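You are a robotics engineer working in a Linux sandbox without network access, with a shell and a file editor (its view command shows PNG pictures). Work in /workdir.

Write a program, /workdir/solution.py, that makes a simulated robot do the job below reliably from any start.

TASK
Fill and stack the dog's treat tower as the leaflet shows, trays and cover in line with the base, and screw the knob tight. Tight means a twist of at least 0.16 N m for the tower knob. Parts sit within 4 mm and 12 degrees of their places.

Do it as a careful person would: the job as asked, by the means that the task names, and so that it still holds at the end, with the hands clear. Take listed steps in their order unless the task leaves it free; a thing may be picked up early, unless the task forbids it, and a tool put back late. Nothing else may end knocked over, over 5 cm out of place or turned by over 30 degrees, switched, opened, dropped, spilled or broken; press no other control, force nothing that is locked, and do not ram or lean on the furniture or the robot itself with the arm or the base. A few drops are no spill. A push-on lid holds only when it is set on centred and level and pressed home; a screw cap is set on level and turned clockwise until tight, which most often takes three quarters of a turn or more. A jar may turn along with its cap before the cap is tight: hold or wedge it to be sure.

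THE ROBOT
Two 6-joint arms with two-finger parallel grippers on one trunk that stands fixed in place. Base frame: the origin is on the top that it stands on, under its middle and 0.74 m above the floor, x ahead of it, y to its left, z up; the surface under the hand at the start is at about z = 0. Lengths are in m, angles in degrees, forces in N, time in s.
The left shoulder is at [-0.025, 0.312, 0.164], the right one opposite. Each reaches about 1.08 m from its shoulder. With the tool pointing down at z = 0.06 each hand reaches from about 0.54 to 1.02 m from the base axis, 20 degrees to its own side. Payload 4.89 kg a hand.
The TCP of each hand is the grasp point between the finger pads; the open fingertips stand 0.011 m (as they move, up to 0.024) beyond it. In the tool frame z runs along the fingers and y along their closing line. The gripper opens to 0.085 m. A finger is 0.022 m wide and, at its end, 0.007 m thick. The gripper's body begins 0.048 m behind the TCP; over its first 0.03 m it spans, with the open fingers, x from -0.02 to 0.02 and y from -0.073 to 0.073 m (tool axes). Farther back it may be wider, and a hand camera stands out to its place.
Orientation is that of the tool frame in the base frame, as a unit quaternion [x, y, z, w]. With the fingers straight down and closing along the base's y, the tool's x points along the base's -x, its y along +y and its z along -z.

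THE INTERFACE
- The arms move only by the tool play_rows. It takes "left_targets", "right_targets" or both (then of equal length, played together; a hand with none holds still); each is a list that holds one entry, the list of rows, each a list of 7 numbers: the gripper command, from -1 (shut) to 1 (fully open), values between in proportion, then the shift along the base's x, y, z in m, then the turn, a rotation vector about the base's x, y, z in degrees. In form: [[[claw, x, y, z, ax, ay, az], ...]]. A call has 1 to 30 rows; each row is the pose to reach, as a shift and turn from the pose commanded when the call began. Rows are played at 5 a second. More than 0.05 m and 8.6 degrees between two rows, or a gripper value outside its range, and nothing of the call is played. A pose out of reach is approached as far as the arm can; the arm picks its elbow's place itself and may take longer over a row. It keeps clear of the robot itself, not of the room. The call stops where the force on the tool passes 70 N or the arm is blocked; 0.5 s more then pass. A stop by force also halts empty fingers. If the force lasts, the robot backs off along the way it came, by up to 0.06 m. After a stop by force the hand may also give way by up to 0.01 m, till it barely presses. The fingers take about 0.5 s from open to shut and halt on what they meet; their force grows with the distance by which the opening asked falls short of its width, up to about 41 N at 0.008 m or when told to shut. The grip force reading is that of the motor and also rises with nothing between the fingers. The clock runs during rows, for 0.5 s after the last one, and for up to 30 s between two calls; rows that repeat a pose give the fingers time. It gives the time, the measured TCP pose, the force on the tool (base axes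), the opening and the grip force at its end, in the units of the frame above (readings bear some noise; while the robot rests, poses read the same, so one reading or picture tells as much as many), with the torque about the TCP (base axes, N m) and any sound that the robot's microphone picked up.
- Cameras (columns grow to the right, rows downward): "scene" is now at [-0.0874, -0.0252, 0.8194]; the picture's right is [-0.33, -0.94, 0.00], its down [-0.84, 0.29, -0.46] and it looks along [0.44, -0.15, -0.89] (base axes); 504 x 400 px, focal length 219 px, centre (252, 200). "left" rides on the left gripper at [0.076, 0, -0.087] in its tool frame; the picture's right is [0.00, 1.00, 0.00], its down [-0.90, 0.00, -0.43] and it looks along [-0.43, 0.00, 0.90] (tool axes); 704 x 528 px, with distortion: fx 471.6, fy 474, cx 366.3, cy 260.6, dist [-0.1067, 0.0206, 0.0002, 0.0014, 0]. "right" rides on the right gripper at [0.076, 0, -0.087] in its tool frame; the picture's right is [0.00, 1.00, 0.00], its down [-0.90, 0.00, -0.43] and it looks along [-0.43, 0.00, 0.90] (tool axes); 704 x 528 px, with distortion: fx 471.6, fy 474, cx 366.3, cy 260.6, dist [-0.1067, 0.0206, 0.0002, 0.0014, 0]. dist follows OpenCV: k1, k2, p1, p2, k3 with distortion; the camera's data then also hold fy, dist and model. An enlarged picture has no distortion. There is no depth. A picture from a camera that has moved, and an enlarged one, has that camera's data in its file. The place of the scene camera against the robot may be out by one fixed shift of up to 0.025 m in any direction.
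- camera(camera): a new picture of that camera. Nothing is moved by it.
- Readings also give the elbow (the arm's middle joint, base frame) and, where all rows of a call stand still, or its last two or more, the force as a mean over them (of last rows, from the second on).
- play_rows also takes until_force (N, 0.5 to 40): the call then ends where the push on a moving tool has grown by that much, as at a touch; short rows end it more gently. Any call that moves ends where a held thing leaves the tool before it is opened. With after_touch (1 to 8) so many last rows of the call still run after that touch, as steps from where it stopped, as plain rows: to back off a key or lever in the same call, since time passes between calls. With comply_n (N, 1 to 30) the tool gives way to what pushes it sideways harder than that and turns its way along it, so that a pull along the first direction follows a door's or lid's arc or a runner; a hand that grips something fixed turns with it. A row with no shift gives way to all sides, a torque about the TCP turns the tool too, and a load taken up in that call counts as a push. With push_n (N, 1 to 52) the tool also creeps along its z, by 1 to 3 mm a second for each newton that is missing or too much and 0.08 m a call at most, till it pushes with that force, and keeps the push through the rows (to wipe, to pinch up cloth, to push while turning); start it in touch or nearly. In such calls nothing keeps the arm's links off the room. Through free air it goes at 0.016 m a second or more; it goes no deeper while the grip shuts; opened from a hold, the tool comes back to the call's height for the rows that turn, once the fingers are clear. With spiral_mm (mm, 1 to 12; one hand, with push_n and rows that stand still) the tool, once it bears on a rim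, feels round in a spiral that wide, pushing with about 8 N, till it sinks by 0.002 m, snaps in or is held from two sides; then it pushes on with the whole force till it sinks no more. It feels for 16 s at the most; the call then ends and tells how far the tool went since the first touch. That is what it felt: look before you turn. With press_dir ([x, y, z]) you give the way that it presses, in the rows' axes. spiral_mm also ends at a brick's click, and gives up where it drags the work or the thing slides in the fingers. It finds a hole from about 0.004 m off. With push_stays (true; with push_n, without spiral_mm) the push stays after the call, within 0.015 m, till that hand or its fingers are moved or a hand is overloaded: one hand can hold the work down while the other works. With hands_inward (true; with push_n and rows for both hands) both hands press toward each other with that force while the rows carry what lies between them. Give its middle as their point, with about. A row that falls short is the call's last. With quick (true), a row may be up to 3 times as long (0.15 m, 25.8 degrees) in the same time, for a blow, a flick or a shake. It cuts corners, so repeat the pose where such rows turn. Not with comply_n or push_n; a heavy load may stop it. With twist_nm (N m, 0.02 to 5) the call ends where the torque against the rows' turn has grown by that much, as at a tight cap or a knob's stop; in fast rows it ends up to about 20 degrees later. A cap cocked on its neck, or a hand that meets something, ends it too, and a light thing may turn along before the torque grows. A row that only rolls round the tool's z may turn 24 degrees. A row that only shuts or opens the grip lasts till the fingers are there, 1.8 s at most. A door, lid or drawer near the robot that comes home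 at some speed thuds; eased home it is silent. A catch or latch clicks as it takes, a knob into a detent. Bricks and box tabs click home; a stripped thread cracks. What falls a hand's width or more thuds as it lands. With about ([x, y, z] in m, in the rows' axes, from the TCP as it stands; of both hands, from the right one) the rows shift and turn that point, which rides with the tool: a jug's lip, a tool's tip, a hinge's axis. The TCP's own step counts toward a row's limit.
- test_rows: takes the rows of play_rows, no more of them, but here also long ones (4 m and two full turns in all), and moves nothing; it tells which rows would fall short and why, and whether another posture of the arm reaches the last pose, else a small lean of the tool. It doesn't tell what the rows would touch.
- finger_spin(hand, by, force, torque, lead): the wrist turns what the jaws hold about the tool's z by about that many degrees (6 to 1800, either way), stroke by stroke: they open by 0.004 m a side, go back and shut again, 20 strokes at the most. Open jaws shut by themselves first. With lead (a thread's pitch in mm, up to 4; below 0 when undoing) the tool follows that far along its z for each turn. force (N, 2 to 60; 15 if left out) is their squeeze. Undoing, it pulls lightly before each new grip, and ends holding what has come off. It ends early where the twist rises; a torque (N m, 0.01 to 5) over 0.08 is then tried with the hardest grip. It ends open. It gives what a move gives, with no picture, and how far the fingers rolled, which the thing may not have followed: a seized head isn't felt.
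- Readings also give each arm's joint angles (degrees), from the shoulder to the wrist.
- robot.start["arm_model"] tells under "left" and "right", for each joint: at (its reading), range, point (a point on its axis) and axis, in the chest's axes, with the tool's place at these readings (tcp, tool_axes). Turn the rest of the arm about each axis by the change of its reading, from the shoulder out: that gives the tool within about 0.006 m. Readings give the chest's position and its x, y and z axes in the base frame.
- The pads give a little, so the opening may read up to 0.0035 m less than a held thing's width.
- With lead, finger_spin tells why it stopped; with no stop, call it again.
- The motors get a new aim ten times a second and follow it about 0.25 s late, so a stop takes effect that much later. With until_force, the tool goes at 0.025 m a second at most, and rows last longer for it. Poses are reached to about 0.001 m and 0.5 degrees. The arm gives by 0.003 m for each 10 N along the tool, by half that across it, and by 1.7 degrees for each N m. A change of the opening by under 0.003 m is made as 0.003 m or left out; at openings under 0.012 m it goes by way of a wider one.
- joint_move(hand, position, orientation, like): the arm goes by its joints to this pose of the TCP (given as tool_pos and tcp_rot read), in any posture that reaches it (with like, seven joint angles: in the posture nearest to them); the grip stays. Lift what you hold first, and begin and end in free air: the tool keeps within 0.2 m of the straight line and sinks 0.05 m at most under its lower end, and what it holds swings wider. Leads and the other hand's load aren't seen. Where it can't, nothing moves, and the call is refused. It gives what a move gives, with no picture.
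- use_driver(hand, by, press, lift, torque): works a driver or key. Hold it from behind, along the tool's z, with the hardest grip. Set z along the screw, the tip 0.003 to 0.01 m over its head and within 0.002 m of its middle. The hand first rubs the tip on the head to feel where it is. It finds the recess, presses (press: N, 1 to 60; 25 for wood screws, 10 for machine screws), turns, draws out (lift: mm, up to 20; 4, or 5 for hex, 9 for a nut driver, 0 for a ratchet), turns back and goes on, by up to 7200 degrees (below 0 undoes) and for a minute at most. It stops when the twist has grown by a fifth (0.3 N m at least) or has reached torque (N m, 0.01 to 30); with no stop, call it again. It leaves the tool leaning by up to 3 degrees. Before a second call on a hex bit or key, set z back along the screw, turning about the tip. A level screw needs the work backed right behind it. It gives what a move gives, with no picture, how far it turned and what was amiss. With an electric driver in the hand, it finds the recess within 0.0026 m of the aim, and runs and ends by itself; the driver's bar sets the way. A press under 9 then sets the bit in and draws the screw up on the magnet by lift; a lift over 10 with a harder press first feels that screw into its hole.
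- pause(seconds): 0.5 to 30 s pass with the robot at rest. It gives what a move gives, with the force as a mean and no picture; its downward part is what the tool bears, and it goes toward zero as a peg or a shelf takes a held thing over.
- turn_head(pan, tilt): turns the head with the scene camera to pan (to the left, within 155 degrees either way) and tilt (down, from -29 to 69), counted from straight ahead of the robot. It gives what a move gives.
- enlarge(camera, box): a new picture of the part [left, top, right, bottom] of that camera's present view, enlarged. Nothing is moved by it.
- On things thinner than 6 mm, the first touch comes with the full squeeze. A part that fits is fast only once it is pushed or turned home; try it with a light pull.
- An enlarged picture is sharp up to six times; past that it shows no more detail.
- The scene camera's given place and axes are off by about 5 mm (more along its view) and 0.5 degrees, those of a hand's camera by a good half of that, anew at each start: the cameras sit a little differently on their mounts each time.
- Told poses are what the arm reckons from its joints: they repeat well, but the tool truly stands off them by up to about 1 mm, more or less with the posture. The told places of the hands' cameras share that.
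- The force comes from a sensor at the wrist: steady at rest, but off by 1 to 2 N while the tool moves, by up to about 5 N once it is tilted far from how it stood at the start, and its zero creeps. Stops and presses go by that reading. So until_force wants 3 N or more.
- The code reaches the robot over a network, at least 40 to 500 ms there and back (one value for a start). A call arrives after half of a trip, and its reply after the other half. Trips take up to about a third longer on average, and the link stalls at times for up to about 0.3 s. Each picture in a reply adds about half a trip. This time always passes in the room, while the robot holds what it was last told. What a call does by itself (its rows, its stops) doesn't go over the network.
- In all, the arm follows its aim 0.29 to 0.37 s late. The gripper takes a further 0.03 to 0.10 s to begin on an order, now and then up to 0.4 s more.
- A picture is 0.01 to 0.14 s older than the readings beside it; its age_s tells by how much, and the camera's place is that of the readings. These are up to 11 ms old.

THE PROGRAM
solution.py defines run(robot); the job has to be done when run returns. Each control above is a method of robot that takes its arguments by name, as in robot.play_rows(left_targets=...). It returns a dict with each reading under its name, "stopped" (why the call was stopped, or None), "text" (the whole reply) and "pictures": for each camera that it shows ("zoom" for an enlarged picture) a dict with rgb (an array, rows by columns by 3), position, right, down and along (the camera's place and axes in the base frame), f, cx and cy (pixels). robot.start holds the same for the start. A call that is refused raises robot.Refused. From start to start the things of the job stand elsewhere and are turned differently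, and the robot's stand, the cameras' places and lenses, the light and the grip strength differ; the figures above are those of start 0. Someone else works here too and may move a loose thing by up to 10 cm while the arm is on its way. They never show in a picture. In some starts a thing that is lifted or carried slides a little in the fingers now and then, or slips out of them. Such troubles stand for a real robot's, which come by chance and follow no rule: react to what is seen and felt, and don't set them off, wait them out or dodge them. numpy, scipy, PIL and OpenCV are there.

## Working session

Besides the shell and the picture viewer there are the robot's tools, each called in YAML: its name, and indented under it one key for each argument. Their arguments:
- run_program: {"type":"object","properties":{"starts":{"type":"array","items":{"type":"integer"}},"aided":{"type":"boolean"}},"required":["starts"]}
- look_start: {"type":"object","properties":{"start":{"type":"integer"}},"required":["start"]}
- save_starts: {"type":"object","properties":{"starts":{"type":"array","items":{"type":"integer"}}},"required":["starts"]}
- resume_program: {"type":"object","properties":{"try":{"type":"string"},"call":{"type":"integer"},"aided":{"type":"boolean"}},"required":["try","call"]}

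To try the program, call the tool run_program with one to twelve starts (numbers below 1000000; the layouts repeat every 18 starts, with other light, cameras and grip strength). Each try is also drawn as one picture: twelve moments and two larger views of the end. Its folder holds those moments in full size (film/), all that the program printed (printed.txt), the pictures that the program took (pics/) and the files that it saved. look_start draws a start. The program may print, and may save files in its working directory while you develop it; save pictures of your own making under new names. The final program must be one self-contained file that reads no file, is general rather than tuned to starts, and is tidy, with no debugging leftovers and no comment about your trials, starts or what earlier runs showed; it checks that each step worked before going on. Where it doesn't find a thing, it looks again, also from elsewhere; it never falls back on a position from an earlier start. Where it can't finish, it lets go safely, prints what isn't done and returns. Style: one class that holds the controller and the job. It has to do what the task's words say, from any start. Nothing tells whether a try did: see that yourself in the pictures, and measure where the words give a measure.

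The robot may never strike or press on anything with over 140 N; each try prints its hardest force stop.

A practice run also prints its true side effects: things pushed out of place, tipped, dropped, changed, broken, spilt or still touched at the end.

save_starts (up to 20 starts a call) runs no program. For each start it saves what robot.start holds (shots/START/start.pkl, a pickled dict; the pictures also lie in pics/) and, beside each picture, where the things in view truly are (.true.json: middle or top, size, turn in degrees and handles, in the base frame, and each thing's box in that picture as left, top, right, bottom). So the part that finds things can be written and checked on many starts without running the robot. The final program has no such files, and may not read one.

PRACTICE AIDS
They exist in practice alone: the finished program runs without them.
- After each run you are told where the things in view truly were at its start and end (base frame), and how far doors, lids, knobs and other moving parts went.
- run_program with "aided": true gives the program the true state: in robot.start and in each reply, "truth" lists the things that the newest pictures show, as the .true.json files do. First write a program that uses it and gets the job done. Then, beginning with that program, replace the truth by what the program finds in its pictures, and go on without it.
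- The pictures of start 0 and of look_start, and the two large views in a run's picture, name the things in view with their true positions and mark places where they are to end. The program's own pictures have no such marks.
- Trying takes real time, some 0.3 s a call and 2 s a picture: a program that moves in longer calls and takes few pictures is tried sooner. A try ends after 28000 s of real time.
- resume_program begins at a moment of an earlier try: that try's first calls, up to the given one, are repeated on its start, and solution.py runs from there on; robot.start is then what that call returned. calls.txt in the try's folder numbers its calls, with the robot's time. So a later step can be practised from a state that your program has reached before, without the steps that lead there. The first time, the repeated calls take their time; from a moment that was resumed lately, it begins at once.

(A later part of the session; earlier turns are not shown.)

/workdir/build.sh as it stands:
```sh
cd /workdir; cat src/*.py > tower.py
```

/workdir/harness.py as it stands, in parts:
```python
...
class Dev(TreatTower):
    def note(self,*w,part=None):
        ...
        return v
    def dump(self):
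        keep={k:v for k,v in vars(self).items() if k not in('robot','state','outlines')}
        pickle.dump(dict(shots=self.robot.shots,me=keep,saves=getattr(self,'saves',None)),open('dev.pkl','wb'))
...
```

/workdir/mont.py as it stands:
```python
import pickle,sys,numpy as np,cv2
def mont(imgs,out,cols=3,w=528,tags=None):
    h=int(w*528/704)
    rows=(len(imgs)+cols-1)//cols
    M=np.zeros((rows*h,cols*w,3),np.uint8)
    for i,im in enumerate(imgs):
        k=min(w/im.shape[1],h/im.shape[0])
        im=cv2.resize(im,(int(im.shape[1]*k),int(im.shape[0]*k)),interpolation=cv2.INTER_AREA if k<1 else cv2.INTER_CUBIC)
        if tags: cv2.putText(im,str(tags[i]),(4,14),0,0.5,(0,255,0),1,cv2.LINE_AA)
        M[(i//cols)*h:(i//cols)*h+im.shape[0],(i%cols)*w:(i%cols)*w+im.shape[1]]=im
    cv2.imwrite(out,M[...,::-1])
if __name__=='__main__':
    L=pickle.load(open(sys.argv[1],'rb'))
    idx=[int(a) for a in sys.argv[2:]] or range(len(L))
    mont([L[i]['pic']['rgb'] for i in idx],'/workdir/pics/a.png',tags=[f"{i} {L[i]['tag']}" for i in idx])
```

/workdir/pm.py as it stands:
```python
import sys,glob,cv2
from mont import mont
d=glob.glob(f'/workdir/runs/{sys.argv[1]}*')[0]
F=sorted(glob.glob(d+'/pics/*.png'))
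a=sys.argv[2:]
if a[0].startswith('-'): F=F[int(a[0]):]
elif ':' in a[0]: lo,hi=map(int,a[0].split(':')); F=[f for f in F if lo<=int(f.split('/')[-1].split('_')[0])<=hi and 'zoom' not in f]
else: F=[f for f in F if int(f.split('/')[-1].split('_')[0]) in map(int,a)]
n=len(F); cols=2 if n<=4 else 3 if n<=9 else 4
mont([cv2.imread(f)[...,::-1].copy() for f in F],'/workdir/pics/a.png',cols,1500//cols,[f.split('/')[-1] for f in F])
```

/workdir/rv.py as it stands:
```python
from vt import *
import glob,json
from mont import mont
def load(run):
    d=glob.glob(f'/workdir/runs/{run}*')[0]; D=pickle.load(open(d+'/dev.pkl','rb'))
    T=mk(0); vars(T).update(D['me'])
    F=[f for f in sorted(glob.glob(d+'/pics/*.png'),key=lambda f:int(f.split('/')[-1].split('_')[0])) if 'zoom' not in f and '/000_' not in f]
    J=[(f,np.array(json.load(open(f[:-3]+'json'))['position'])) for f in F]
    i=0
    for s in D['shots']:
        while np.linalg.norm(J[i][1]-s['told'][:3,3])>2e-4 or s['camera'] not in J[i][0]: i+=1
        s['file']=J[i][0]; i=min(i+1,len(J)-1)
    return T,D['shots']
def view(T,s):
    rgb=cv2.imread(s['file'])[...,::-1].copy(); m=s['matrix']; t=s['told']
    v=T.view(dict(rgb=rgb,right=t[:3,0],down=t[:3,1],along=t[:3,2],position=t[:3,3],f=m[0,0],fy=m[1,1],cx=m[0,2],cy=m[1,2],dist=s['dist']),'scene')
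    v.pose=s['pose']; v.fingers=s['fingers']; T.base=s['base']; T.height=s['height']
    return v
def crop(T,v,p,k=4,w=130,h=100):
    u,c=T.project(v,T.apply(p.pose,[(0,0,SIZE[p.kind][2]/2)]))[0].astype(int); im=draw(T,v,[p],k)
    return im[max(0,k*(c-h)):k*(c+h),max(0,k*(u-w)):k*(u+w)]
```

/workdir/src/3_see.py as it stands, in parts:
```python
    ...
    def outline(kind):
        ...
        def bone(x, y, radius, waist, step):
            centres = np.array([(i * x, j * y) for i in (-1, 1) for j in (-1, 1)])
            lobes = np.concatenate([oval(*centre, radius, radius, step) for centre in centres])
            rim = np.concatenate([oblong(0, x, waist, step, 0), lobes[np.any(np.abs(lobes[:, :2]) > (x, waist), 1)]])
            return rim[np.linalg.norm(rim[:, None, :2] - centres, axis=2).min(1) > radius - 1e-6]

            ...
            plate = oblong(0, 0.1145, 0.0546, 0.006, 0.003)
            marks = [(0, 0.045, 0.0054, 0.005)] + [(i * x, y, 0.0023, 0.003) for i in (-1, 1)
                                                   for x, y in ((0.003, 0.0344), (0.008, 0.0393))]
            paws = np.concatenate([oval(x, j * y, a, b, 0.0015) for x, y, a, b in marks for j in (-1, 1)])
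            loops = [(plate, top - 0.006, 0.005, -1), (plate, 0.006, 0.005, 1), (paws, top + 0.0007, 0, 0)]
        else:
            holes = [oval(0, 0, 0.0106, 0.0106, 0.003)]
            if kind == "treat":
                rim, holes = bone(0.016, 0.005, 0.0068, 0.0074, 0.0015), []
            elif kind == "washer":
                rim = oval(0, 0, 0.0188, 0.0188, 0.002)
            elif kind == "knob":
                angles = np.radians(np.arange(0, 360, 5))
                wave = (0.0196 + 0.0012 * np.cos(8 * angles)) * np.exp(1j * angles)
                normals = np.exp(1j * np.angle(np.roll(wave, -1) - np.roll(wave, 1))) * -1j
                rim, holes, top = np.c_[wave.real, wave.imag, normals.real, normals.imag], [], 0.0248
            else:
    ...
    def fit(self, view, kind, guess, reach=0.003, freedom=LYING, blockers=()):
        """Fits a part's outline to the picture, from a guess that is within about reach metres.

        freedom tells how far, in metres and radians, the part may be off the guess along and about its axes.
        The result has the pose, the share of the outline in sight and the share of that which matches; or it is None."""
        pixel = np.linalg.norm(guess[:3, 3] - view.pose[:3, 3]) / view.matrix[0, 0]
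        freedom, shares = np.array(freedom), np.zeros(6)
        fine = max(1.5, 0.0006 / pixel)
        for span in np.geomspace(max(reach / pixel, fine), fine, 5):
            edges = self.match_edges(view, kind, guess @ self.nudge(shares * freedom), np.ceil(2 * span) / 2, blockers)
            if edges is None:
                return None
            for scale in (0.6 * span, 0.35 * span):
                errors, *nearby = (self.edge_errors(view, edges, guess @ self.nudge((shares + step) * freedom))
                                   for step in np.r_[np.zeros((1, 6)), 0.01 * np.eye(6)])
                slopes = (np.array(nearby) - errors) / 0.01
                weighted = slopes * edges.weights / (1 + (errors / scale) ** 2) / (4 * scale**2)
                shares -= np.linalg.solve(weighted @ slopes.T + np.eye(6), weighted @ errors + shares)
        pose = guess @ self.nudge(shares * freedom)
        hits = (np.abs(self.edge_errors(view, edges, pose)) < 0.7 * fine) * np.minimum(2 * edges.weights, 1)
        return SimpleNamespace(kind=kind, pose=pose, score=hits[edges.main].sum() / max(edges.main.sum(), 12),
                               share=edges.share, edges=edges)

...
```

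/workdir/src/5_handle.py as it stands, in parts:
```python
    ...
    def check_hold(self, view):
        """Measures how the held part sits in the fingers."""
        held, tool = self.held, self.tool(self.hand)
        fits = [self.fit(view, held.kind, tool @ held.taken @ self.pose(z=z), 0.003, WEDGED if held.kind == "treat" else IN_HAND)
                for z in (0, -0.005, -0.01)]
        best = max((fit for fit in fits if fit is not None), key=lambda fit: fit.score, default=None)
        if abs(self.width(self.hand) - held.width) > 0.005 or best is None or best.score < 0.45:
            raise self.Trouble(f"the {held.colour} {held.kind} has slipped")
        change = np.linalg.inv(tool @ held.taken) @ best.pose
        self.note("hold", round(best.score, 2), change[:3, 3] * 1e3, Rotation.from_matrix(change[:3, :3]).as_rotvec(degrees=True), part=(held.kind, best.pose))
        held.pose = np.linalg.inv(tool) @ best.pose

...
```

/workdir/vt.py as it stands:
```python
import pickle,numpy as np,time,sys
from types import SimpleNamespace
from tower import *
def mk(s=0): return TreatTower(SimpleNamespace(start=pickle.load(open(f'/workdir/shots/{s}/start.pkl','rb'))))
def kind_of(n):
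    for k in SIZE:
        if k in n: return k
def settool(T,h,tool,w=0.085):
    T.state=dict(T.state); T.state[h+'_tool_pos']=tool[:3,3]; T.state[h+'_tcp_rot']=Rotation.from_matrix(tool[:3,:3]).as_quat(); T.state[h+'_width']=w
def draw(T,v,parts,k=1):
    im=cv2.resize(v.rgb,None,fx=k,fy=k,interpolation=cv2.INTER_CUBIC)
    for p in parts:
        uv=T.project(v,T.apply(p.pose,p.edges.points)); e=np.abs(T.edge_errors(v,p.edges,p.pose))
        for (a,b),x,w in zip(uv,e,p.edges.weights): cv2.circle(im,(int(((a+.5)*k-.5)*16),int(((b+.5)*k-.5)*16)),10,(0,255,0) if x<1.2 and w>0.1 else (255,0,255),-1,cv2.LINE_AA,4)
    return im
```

View /workdir/pics/a.png

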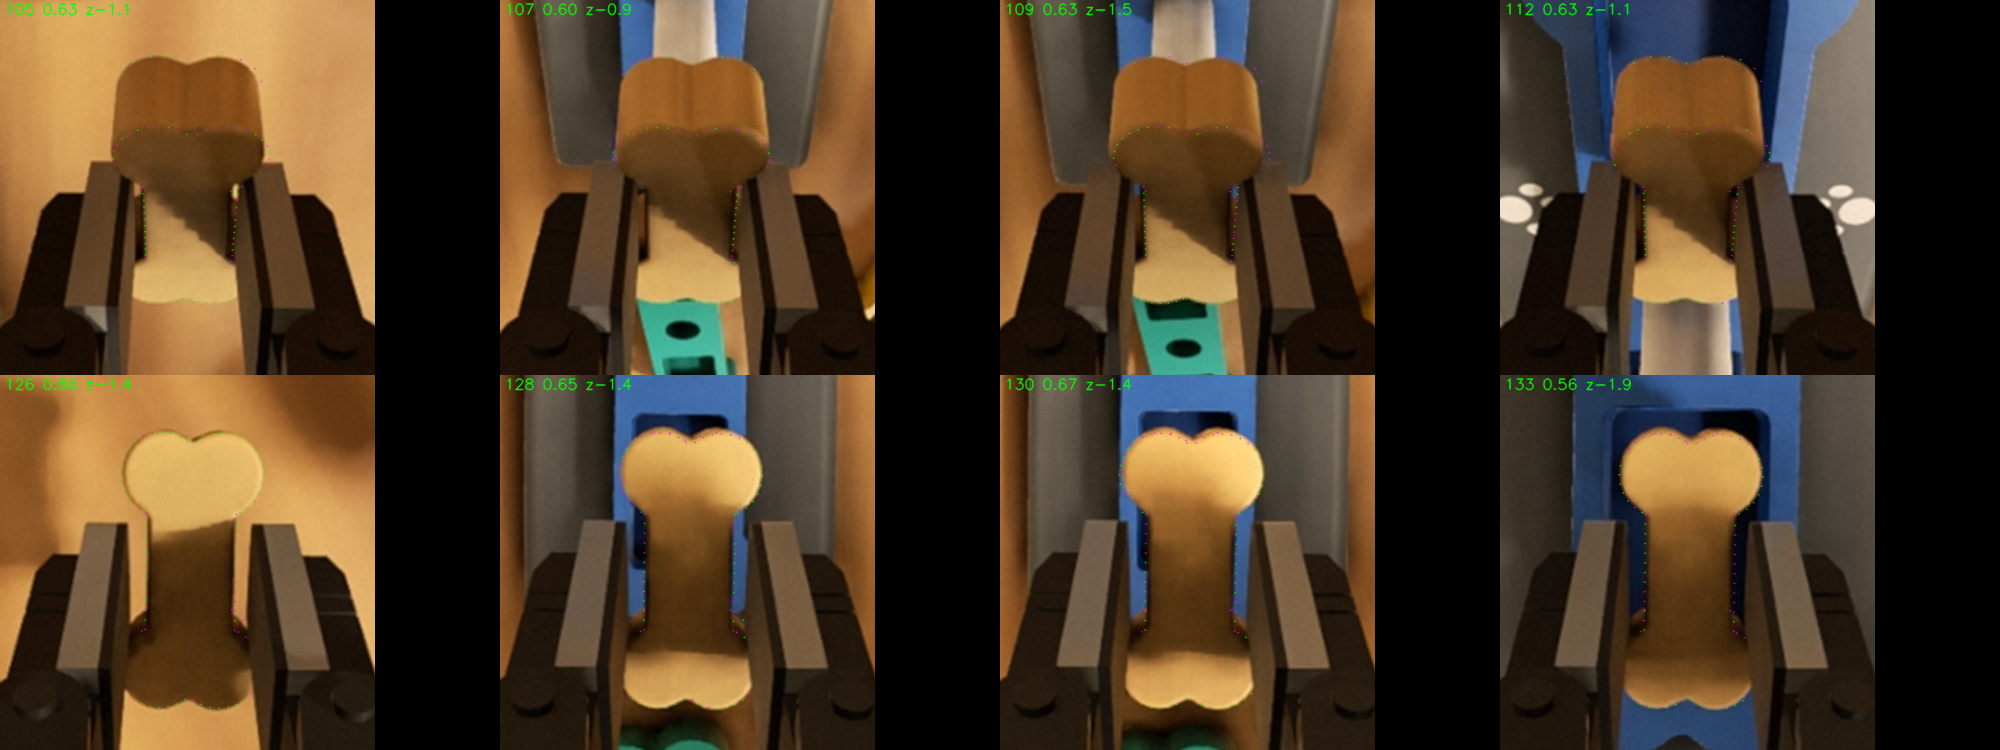

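```bash
cd /workdir && python3 - <<'E'
s=open('src/3_see.py').read()
s=s.replace("rim, holes = bone(0.016, 0.005, 0.0068, 0.0074, 0.0015), []","rim, holes, top = bone(0.016, 0.005, 0.0068, 0.0073, 0.0015), [], 0.0153")
s=s.replace("fine = max(1.5, 0.0006 / pixel)","fine = max(1.5, 0.0008 / pixel)")
open('src/3_see.py','w').write(s)
s=open('src/5_handle.py').read()
s=s.replace("best.score < 0.45","best.score < 0.35")
open('src/5_handle.py','w').write(s)
s=open('harness.py').read()
s=s.replace('''    def dump(self):''','''    def snap(self,tag):
        import copy
        self.saves=getattr(self,'saves',{}); self.saves[self.robot.n]=copy.deepcopy({k:v for k,v in vars(self).items() if k not in('robot','state','outlines','saves')})
        self.note('SNAP',tag)
    def do(self,step):
        self.snap(step.colour+' '+step.kind); return super().do(step)
    def screw(self,*a):
        self.snap('screw'); return super().screw(*a)
    def dump(self):''')
s=s.replace("if k not in('robot','state','outlines')}","if k not in('robot','state','outlines','saves')}")
open('harness.py','w').write(s)
E
sh build.sh; cp harness.py solution.py
```

```text
(no output)
```

run_program:
  starts: [7]
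  aided: true

```text
start 7: the program ran to its end; ended at 111 s after 58 calls; force stops 0; side effects: none; picture: runs/015_start7/film.png
truly, at the start (base frame, m): tower base middle [0.333, 0.122, 0.077], turned -92.0 degrees; blue swing tray middle [0.371, -0.152, 0.012], turned -82.0 degrees; beige bone treat middle [0.222, 0.065, 0.008], turned -90.0 degrees; beige bone treat middle [0.161, -0.039, 0.008], turned -121.0 degrees; yellow swing tray middle [0.183, 0.301, 0.012], turned 68.0 degrees; red bone treat middle [0.286, -0.222, 0.008], turned -121.0 degrees; red bone treat middle [0.572, -0.09, 0.008], turned 85.0 degrees; purple swing tray middle [0.486, -0.308, 0.012], turned -3.0 degrees; green bone treat middle [0.459, -0.166, 0.008], turned 21.0 degrees; green bone treat middle [0.468, -0.225, 0.008], turned -140.0 degrees; teal swing tray middle [0.339, 0.38, 0.012], turned -85.0 degrees; brown bone treat middle [0.266, -0.108, 0.008], turned 24.0 degrees; brown bone treat middle [0.492, 0.056, 0.008], turned -36.0 degrees; orange tower cover middle [0.566, 0.47, 0.006], turned -172.0 degrees; thick washer middle [0.465, 0.242, 0.005], turned -180.0 degrees; tower knob middle [0.522, 0.135, 0.014], turned -68.0 degrees
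truly, at the end (base frame, m): tower base middle [0.361, 0.088, 0.077], turned -93.0 degrees; blue swing tray middle [0.371, -0.152, 0.012], turned -82.0 degrees; beige bone treat middle [0.222, 0.065, 0.008], turned -90.0 degrees; beige bone treat middle [0.161, -0.039, 0.008], turned -121.0 degrees; yellow swing tray middle [0.183, 0.301, 0.012], turned 68.0 degrees; red bone treat middle [0.286, -0.222, 0.008], turned -121.0 degrees; red bone treat middle [0.572, -0.09, 0.008], turned 85.0 degrees; purple swing tray middle [0.486, -0.308, 0.012], turned -3.0 degrees; green bone treat middle [0.459, -0.166, 0.008], turned 21.0 degrees; teal swing tray middle [0.339, 0.38, 0.012], turned -85.0 degrees; brown bone treat middle [0.266, -0.108, 0.008], turned 24.0 degrees; brown bone treat middle [0.492, 0.056, 0.008], turned -36.0 degrees; orange tower cover middle [0.566, 0.47, 0.006], turned -172.0 degrees; thick washer middle [0.465, 0.242, 0.005], turned -180.0 degrees; tower knob middle [0.522, 0.135, 0.014], turned -68.0 degrees; leaflet middle [0.678, 0.167, 0.133], turned -92.0 degrees
tower.TreatTower.Trouble: the base has been moved
```

```bash
cd /workdir && cut -c1-150 runs/015_start7/log.txt | grep -v '^ ' | tail -20; python3 - <<'E'
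from rv import *
np.set_printoptions(precision=3,suppress=True)
T,S=load('015')
for s in S:
    b=[t for t in s['truth'] or [] if 'base' in t['name']]
    print(s['n'],s['camera'],None if s['tool'] is None else s['tool'][:3,3],b and (b[0]['centre'],b[0]['yaw']))
E
python3 pm.py 015 -8; ls runs/015_start7
```

```text
39 68s calib left 8 [ 0.1 -1.9 -1.7] [-0.1  0.1 -0. ] 0.68
58 111s calib right 8 [-1.6  0.3 -1.2] [-0.1 -0.3 -0.4] 0.43
58 111s Traceback (most recent call last):
tower.TreatTower.Trouble: the base has been moved

8 scene None ([0.333, 0.122, 0.077], -92.0)
25 left [0.346 0.132 0.219] ([0.333, 0.122, 0.077], -92.0)
27 left [0.279 0.051 0.191] ([0.361, 0.088, 0.077], -93.0)
29 left [0.351 0.198 0.118] ([0.361, 0.088, 0.077], -93.0)
31 left [0.359 0.086 0.22 ] ([0.361, 0.088, 0.077], -93.0)
33 left [0.45  0.078 0.19 ] ([0.361, 0.088, 0.077], -93.0)
35 left [0.27  0.025 0.118] ([0.361, 0.088, 0.077], -93.0)
37 left [0.364 0.089 0.22 ] ([0.361, 0.088, 0.077], -93.0)
39 left [0.325 0.171 0.191] ([0.361, 0.088, 0.077], -93.0)
44 right [0.36  0.088 0.22 ] ([0.361, 0.088, 0.077], -93.0)
46 right [0.418 0.015 0.19 ] ([0.361, 0.088, 0.077], -93.0)
48 right [0.257 0.117 0.118] ([0.361, 0.088, 0.077], -93.0)
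50 right [0.362 0.09  0.22 ] ([0.361, 0.088, 0.077], -93.0)
52 right [0.397 0.172 0.19 ] ([0.361, 0.088, 0.077], -93.0)
54 right [ 0.389 -0.018  0.119] ([0.361, 0.088, 0.077], -93.0)
56 right [0.36  0.087 0.22 ] ([0.361, 0.088, 0.077], -93.0)
58 right [0.272 0.075 0.19 ] ([0.361, 0.088, 0.077], -93.0)
calls.txt
dev.pkl
film
film.png
log.txt
pics
printed.txt
solution.py
```

View /workdir/pics/a.png

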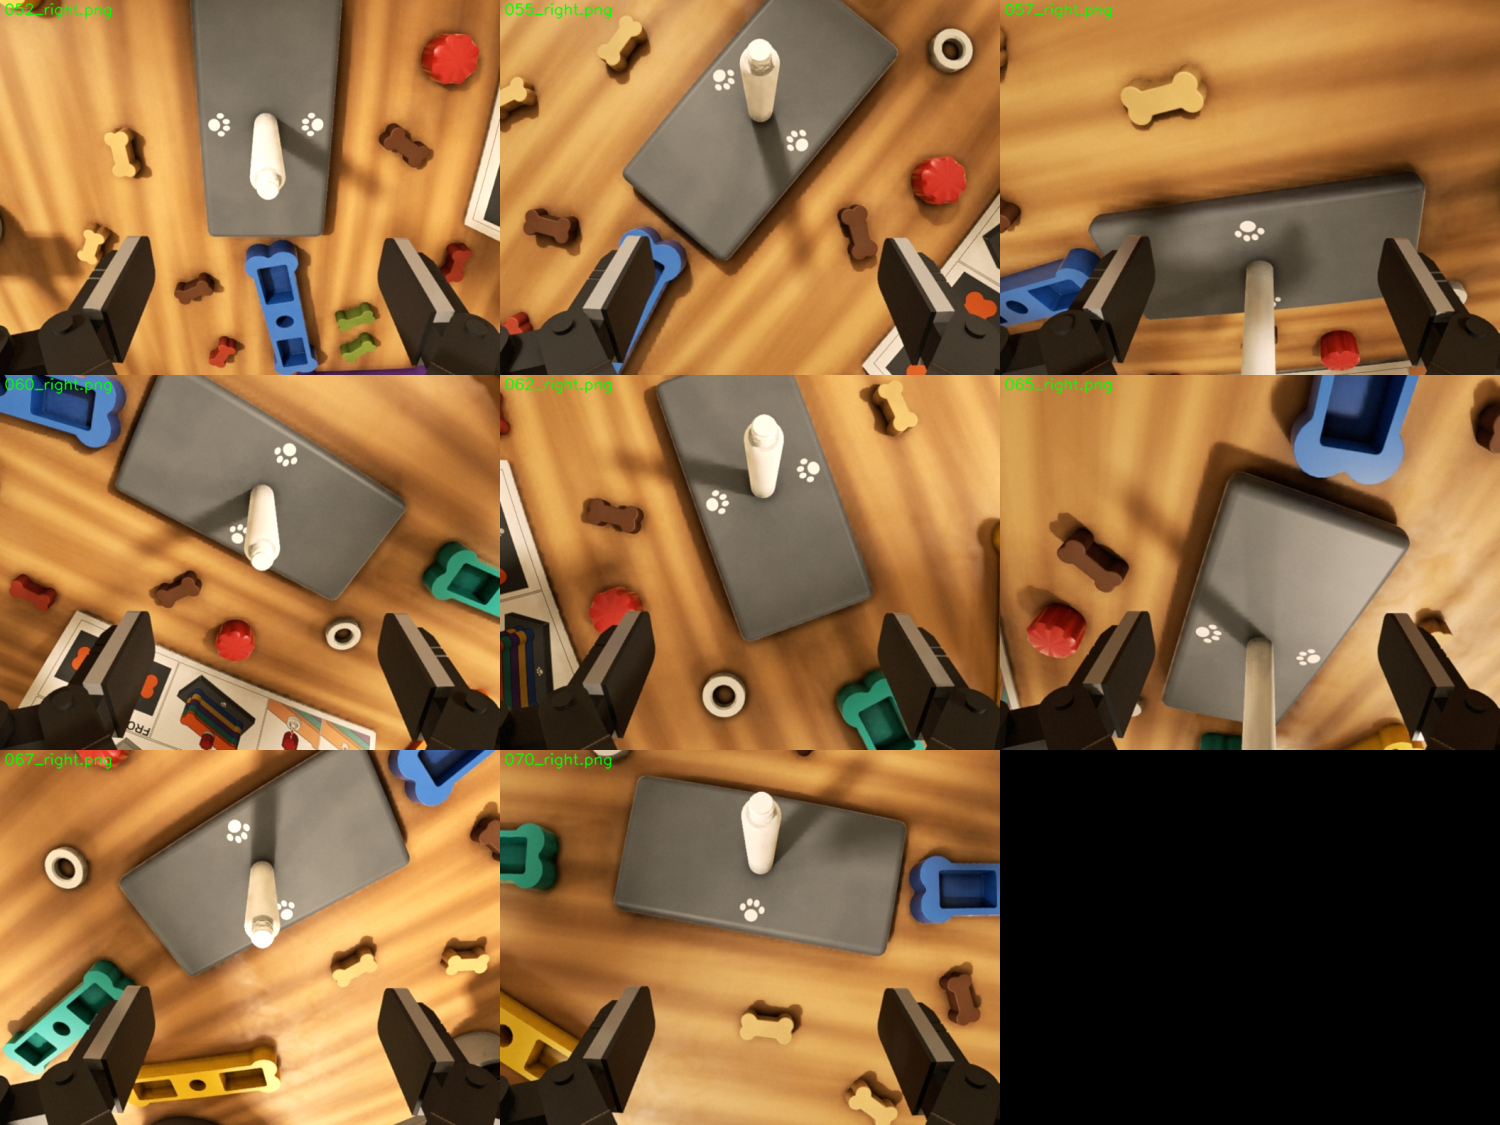

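```bash
cd /workdir && wc -l src/*.py && cat src/0_head.py
```

```text
  120 src/0_head.py
  181 src/1_arm.py
   90 src/2_move.py
  213 src/3_see.py
  147 src/4_find.py
  173 src/5_handle.py
   75 src/6_job.py
  999 total
"""Fills and stacks the dog's treat tower as its leaflet shows, and screws the knob tight.

Poses are 4 x 4 matrices in the robot's base frame. A part's frame lies in the middle of its
underside, with x along its length.
"""
from itertools import product
from types import SimpleNamespace

import cv2
import numpy as np
from scipy.optimize import least_squares
from scipy.spatial.transform import Rotation

# The leaflet's steps: each tray with the colour of its two treats, then cover, washer and knob.
LAYERS = (("blue", "beige"), ("yellow", "red"), ("purple", "green"), ("teal", "brown"))

# Length, width and height of the parts.
SIZE = {
    "base": (0.240, 0.120, 0.024),
    "tray": (0.204, 0.058, 0.023),
    "cover": (0.204, 0.058, 0.012),
    "treat": (0.046, 0.024, 0.016),
    "washer": (0.038, 0.038, 0.010),
    "knob": (0.042, 0.042, 0.028),
    "leaflet": (0.420, 0.185, 0.265),
}
SYMMETRY = {"base": 180, "tray": 180, "cover": 180, "treat": 180, "washer": 1, "knob": 45}
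COLOURS = {
    ("base", "grey"): (88, 86, 82), ("cover", "orange"): (203, 108, 44),
    ("tray", "blue"): (54, 87, 138), ("tray", "yellow"): (185, 165, 48),
    ("tray", "purple"): (97, 65, 116), ("tray", "teal"): (46, 125, 112),
    ("treat", "beige"): (176, 134, 76), ("treat", "red"): (118, 43, 27),
    ("treat", "green"): (90, 102, 38), ("treat", "brown"): (68, 39, 19),
    ("washer", "white"): (188, 177, 160), ("knob", "red"): (150, 35, 26),
}
# Where a part is gripped: its width there, and the height of the fingertips over its underside.
GRIP = {"tray": (0.045, 0.005), "cover": (0.045, 0.002), "treat": (0.020, 0.009), "washer": (0.038, 0.0018),
        "knob": (0.042, 0.007)}
POST_TOP, POST_SHOULDER = 0.153, 0.138
POCKET_X, POCKET_DEPTH = 0.058, 0.019
THREAD_PITCH_MM = 2.0

# The robot: the side on which each arm's links are set off, the links' lengths and the hand.
SIDE = {"left": -1, "right": 1}
SHOULDER_Z, UPPER_ARM, FOREARM = 0.164, 0.425, 0.392
WRIST_ASIDE, WRIST_LINK, HAND_LENGTH = 0.134, 0.100, 0.242
FULL_OPENING = 0.085
FINGERTIP = ((0.0, 0.0125, 0.029, 0.042, 0.055, 0.068, 0.085), (0.0237, 0.0242, 0.0236, 0.0223, 0.0199, 0.0167, 0.011))
DOWN = np.diag([-1.0, 1.0, -1.0, 1.0])

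# How far a part may be off a guess, along and about its own axes (m and radians).
LYING = (0.01, 0.01, 0.0001, 0.0005, 0.0005, 0.2)
ROUGH = (0.01, 0.01, 0.015, 0.005, 0.005, 0.2)
IN_HAND = (0.006, 0.0007, 0.004, 0.005, 0.1, 0.02)
WEDGED = (0.0001, 0.0007, 0.004, 0.002, 0.005, 0.02)
GOOD_FIT = 0.58


class TreatTower:
    """The robot's controller and the job."""

    class Trouble(Exception):
        """A step did not work."""

    def __init__(self, robot):
        self.robot = robot
        self.state = robot.start
        self.random = np.random.default_rng(0)
        self.foot = {hand: np.array([*robot.start["arm_model"][hand]["point"][0][:2], 0.0]) for hand in SIDE}
        self.opening = dict.fromkeys(SIDE, FULL_OPENING)
        self.rest = {hand: self.tool(hand) for hand in SIDE}
        self.mount = {hand: np.eye(4) for hand in SIDE}
        self.scene_shift = np.zeros(3)
        self.hand = "right"
        self.held = None
        self.loose = []
        self.base = None
        self.leaflet = None
        self.height = SIZE["base"][2]
        self.table = np.array([[-np.inf, -np.inf], [np.inf, np.inf]])
        self.outlines = {kind: self.outline(kind) for kind in SYMMETRY}

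    # ---------------------------------------------------------------- poses

    @staticmethod
    def pose(x=0.0, y=0.0, z=0.0, yaw=0.0, pitch=0.0):
        """A shift, followed by turns in degrees about z and then about the turned y."""
        pose = np.eye(4)
        pose[:3, :3] = Rotation.from_euler("ZY", [yaw, pitch], degrees=True).as_matrix()
        pose[:3, 3] = x, y, z
        return pose

    @staticmethod
    def nudge(step):
        """The pose of a shift and a rotation vector, given as six numbers."""
        pose = np.eye(4)
        pose[:3, :3] = cv2.Rodrigues(np.array(step[3:6], float))[0]
        pose[:3, 3] = step[:3]
        return pose

    @staticmethod
    def apply(pose, points):
        return np.asarray(points) @ np.swapaxes(pose[..., :3, :3], -1, -2) + pose[..., None, :3, 3]

    @staticmethod
    def yaw(pose):
        return float(np.degrees(np.arctan2(pose[1, 0], pose[0, 0])))

    @staticmethod
    def wrap(angle, period=360.0):
        return (angle + period / 2) % period - period / 2

    @staticmethod
    def apart(a, b):
        """The level distance between two poses."""
        return float(np.linalg.norm(a[:2, 3] - b[:2, 3]))

    def raised(self, pose, by):
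        return self.pose(z=by) @ pose
```

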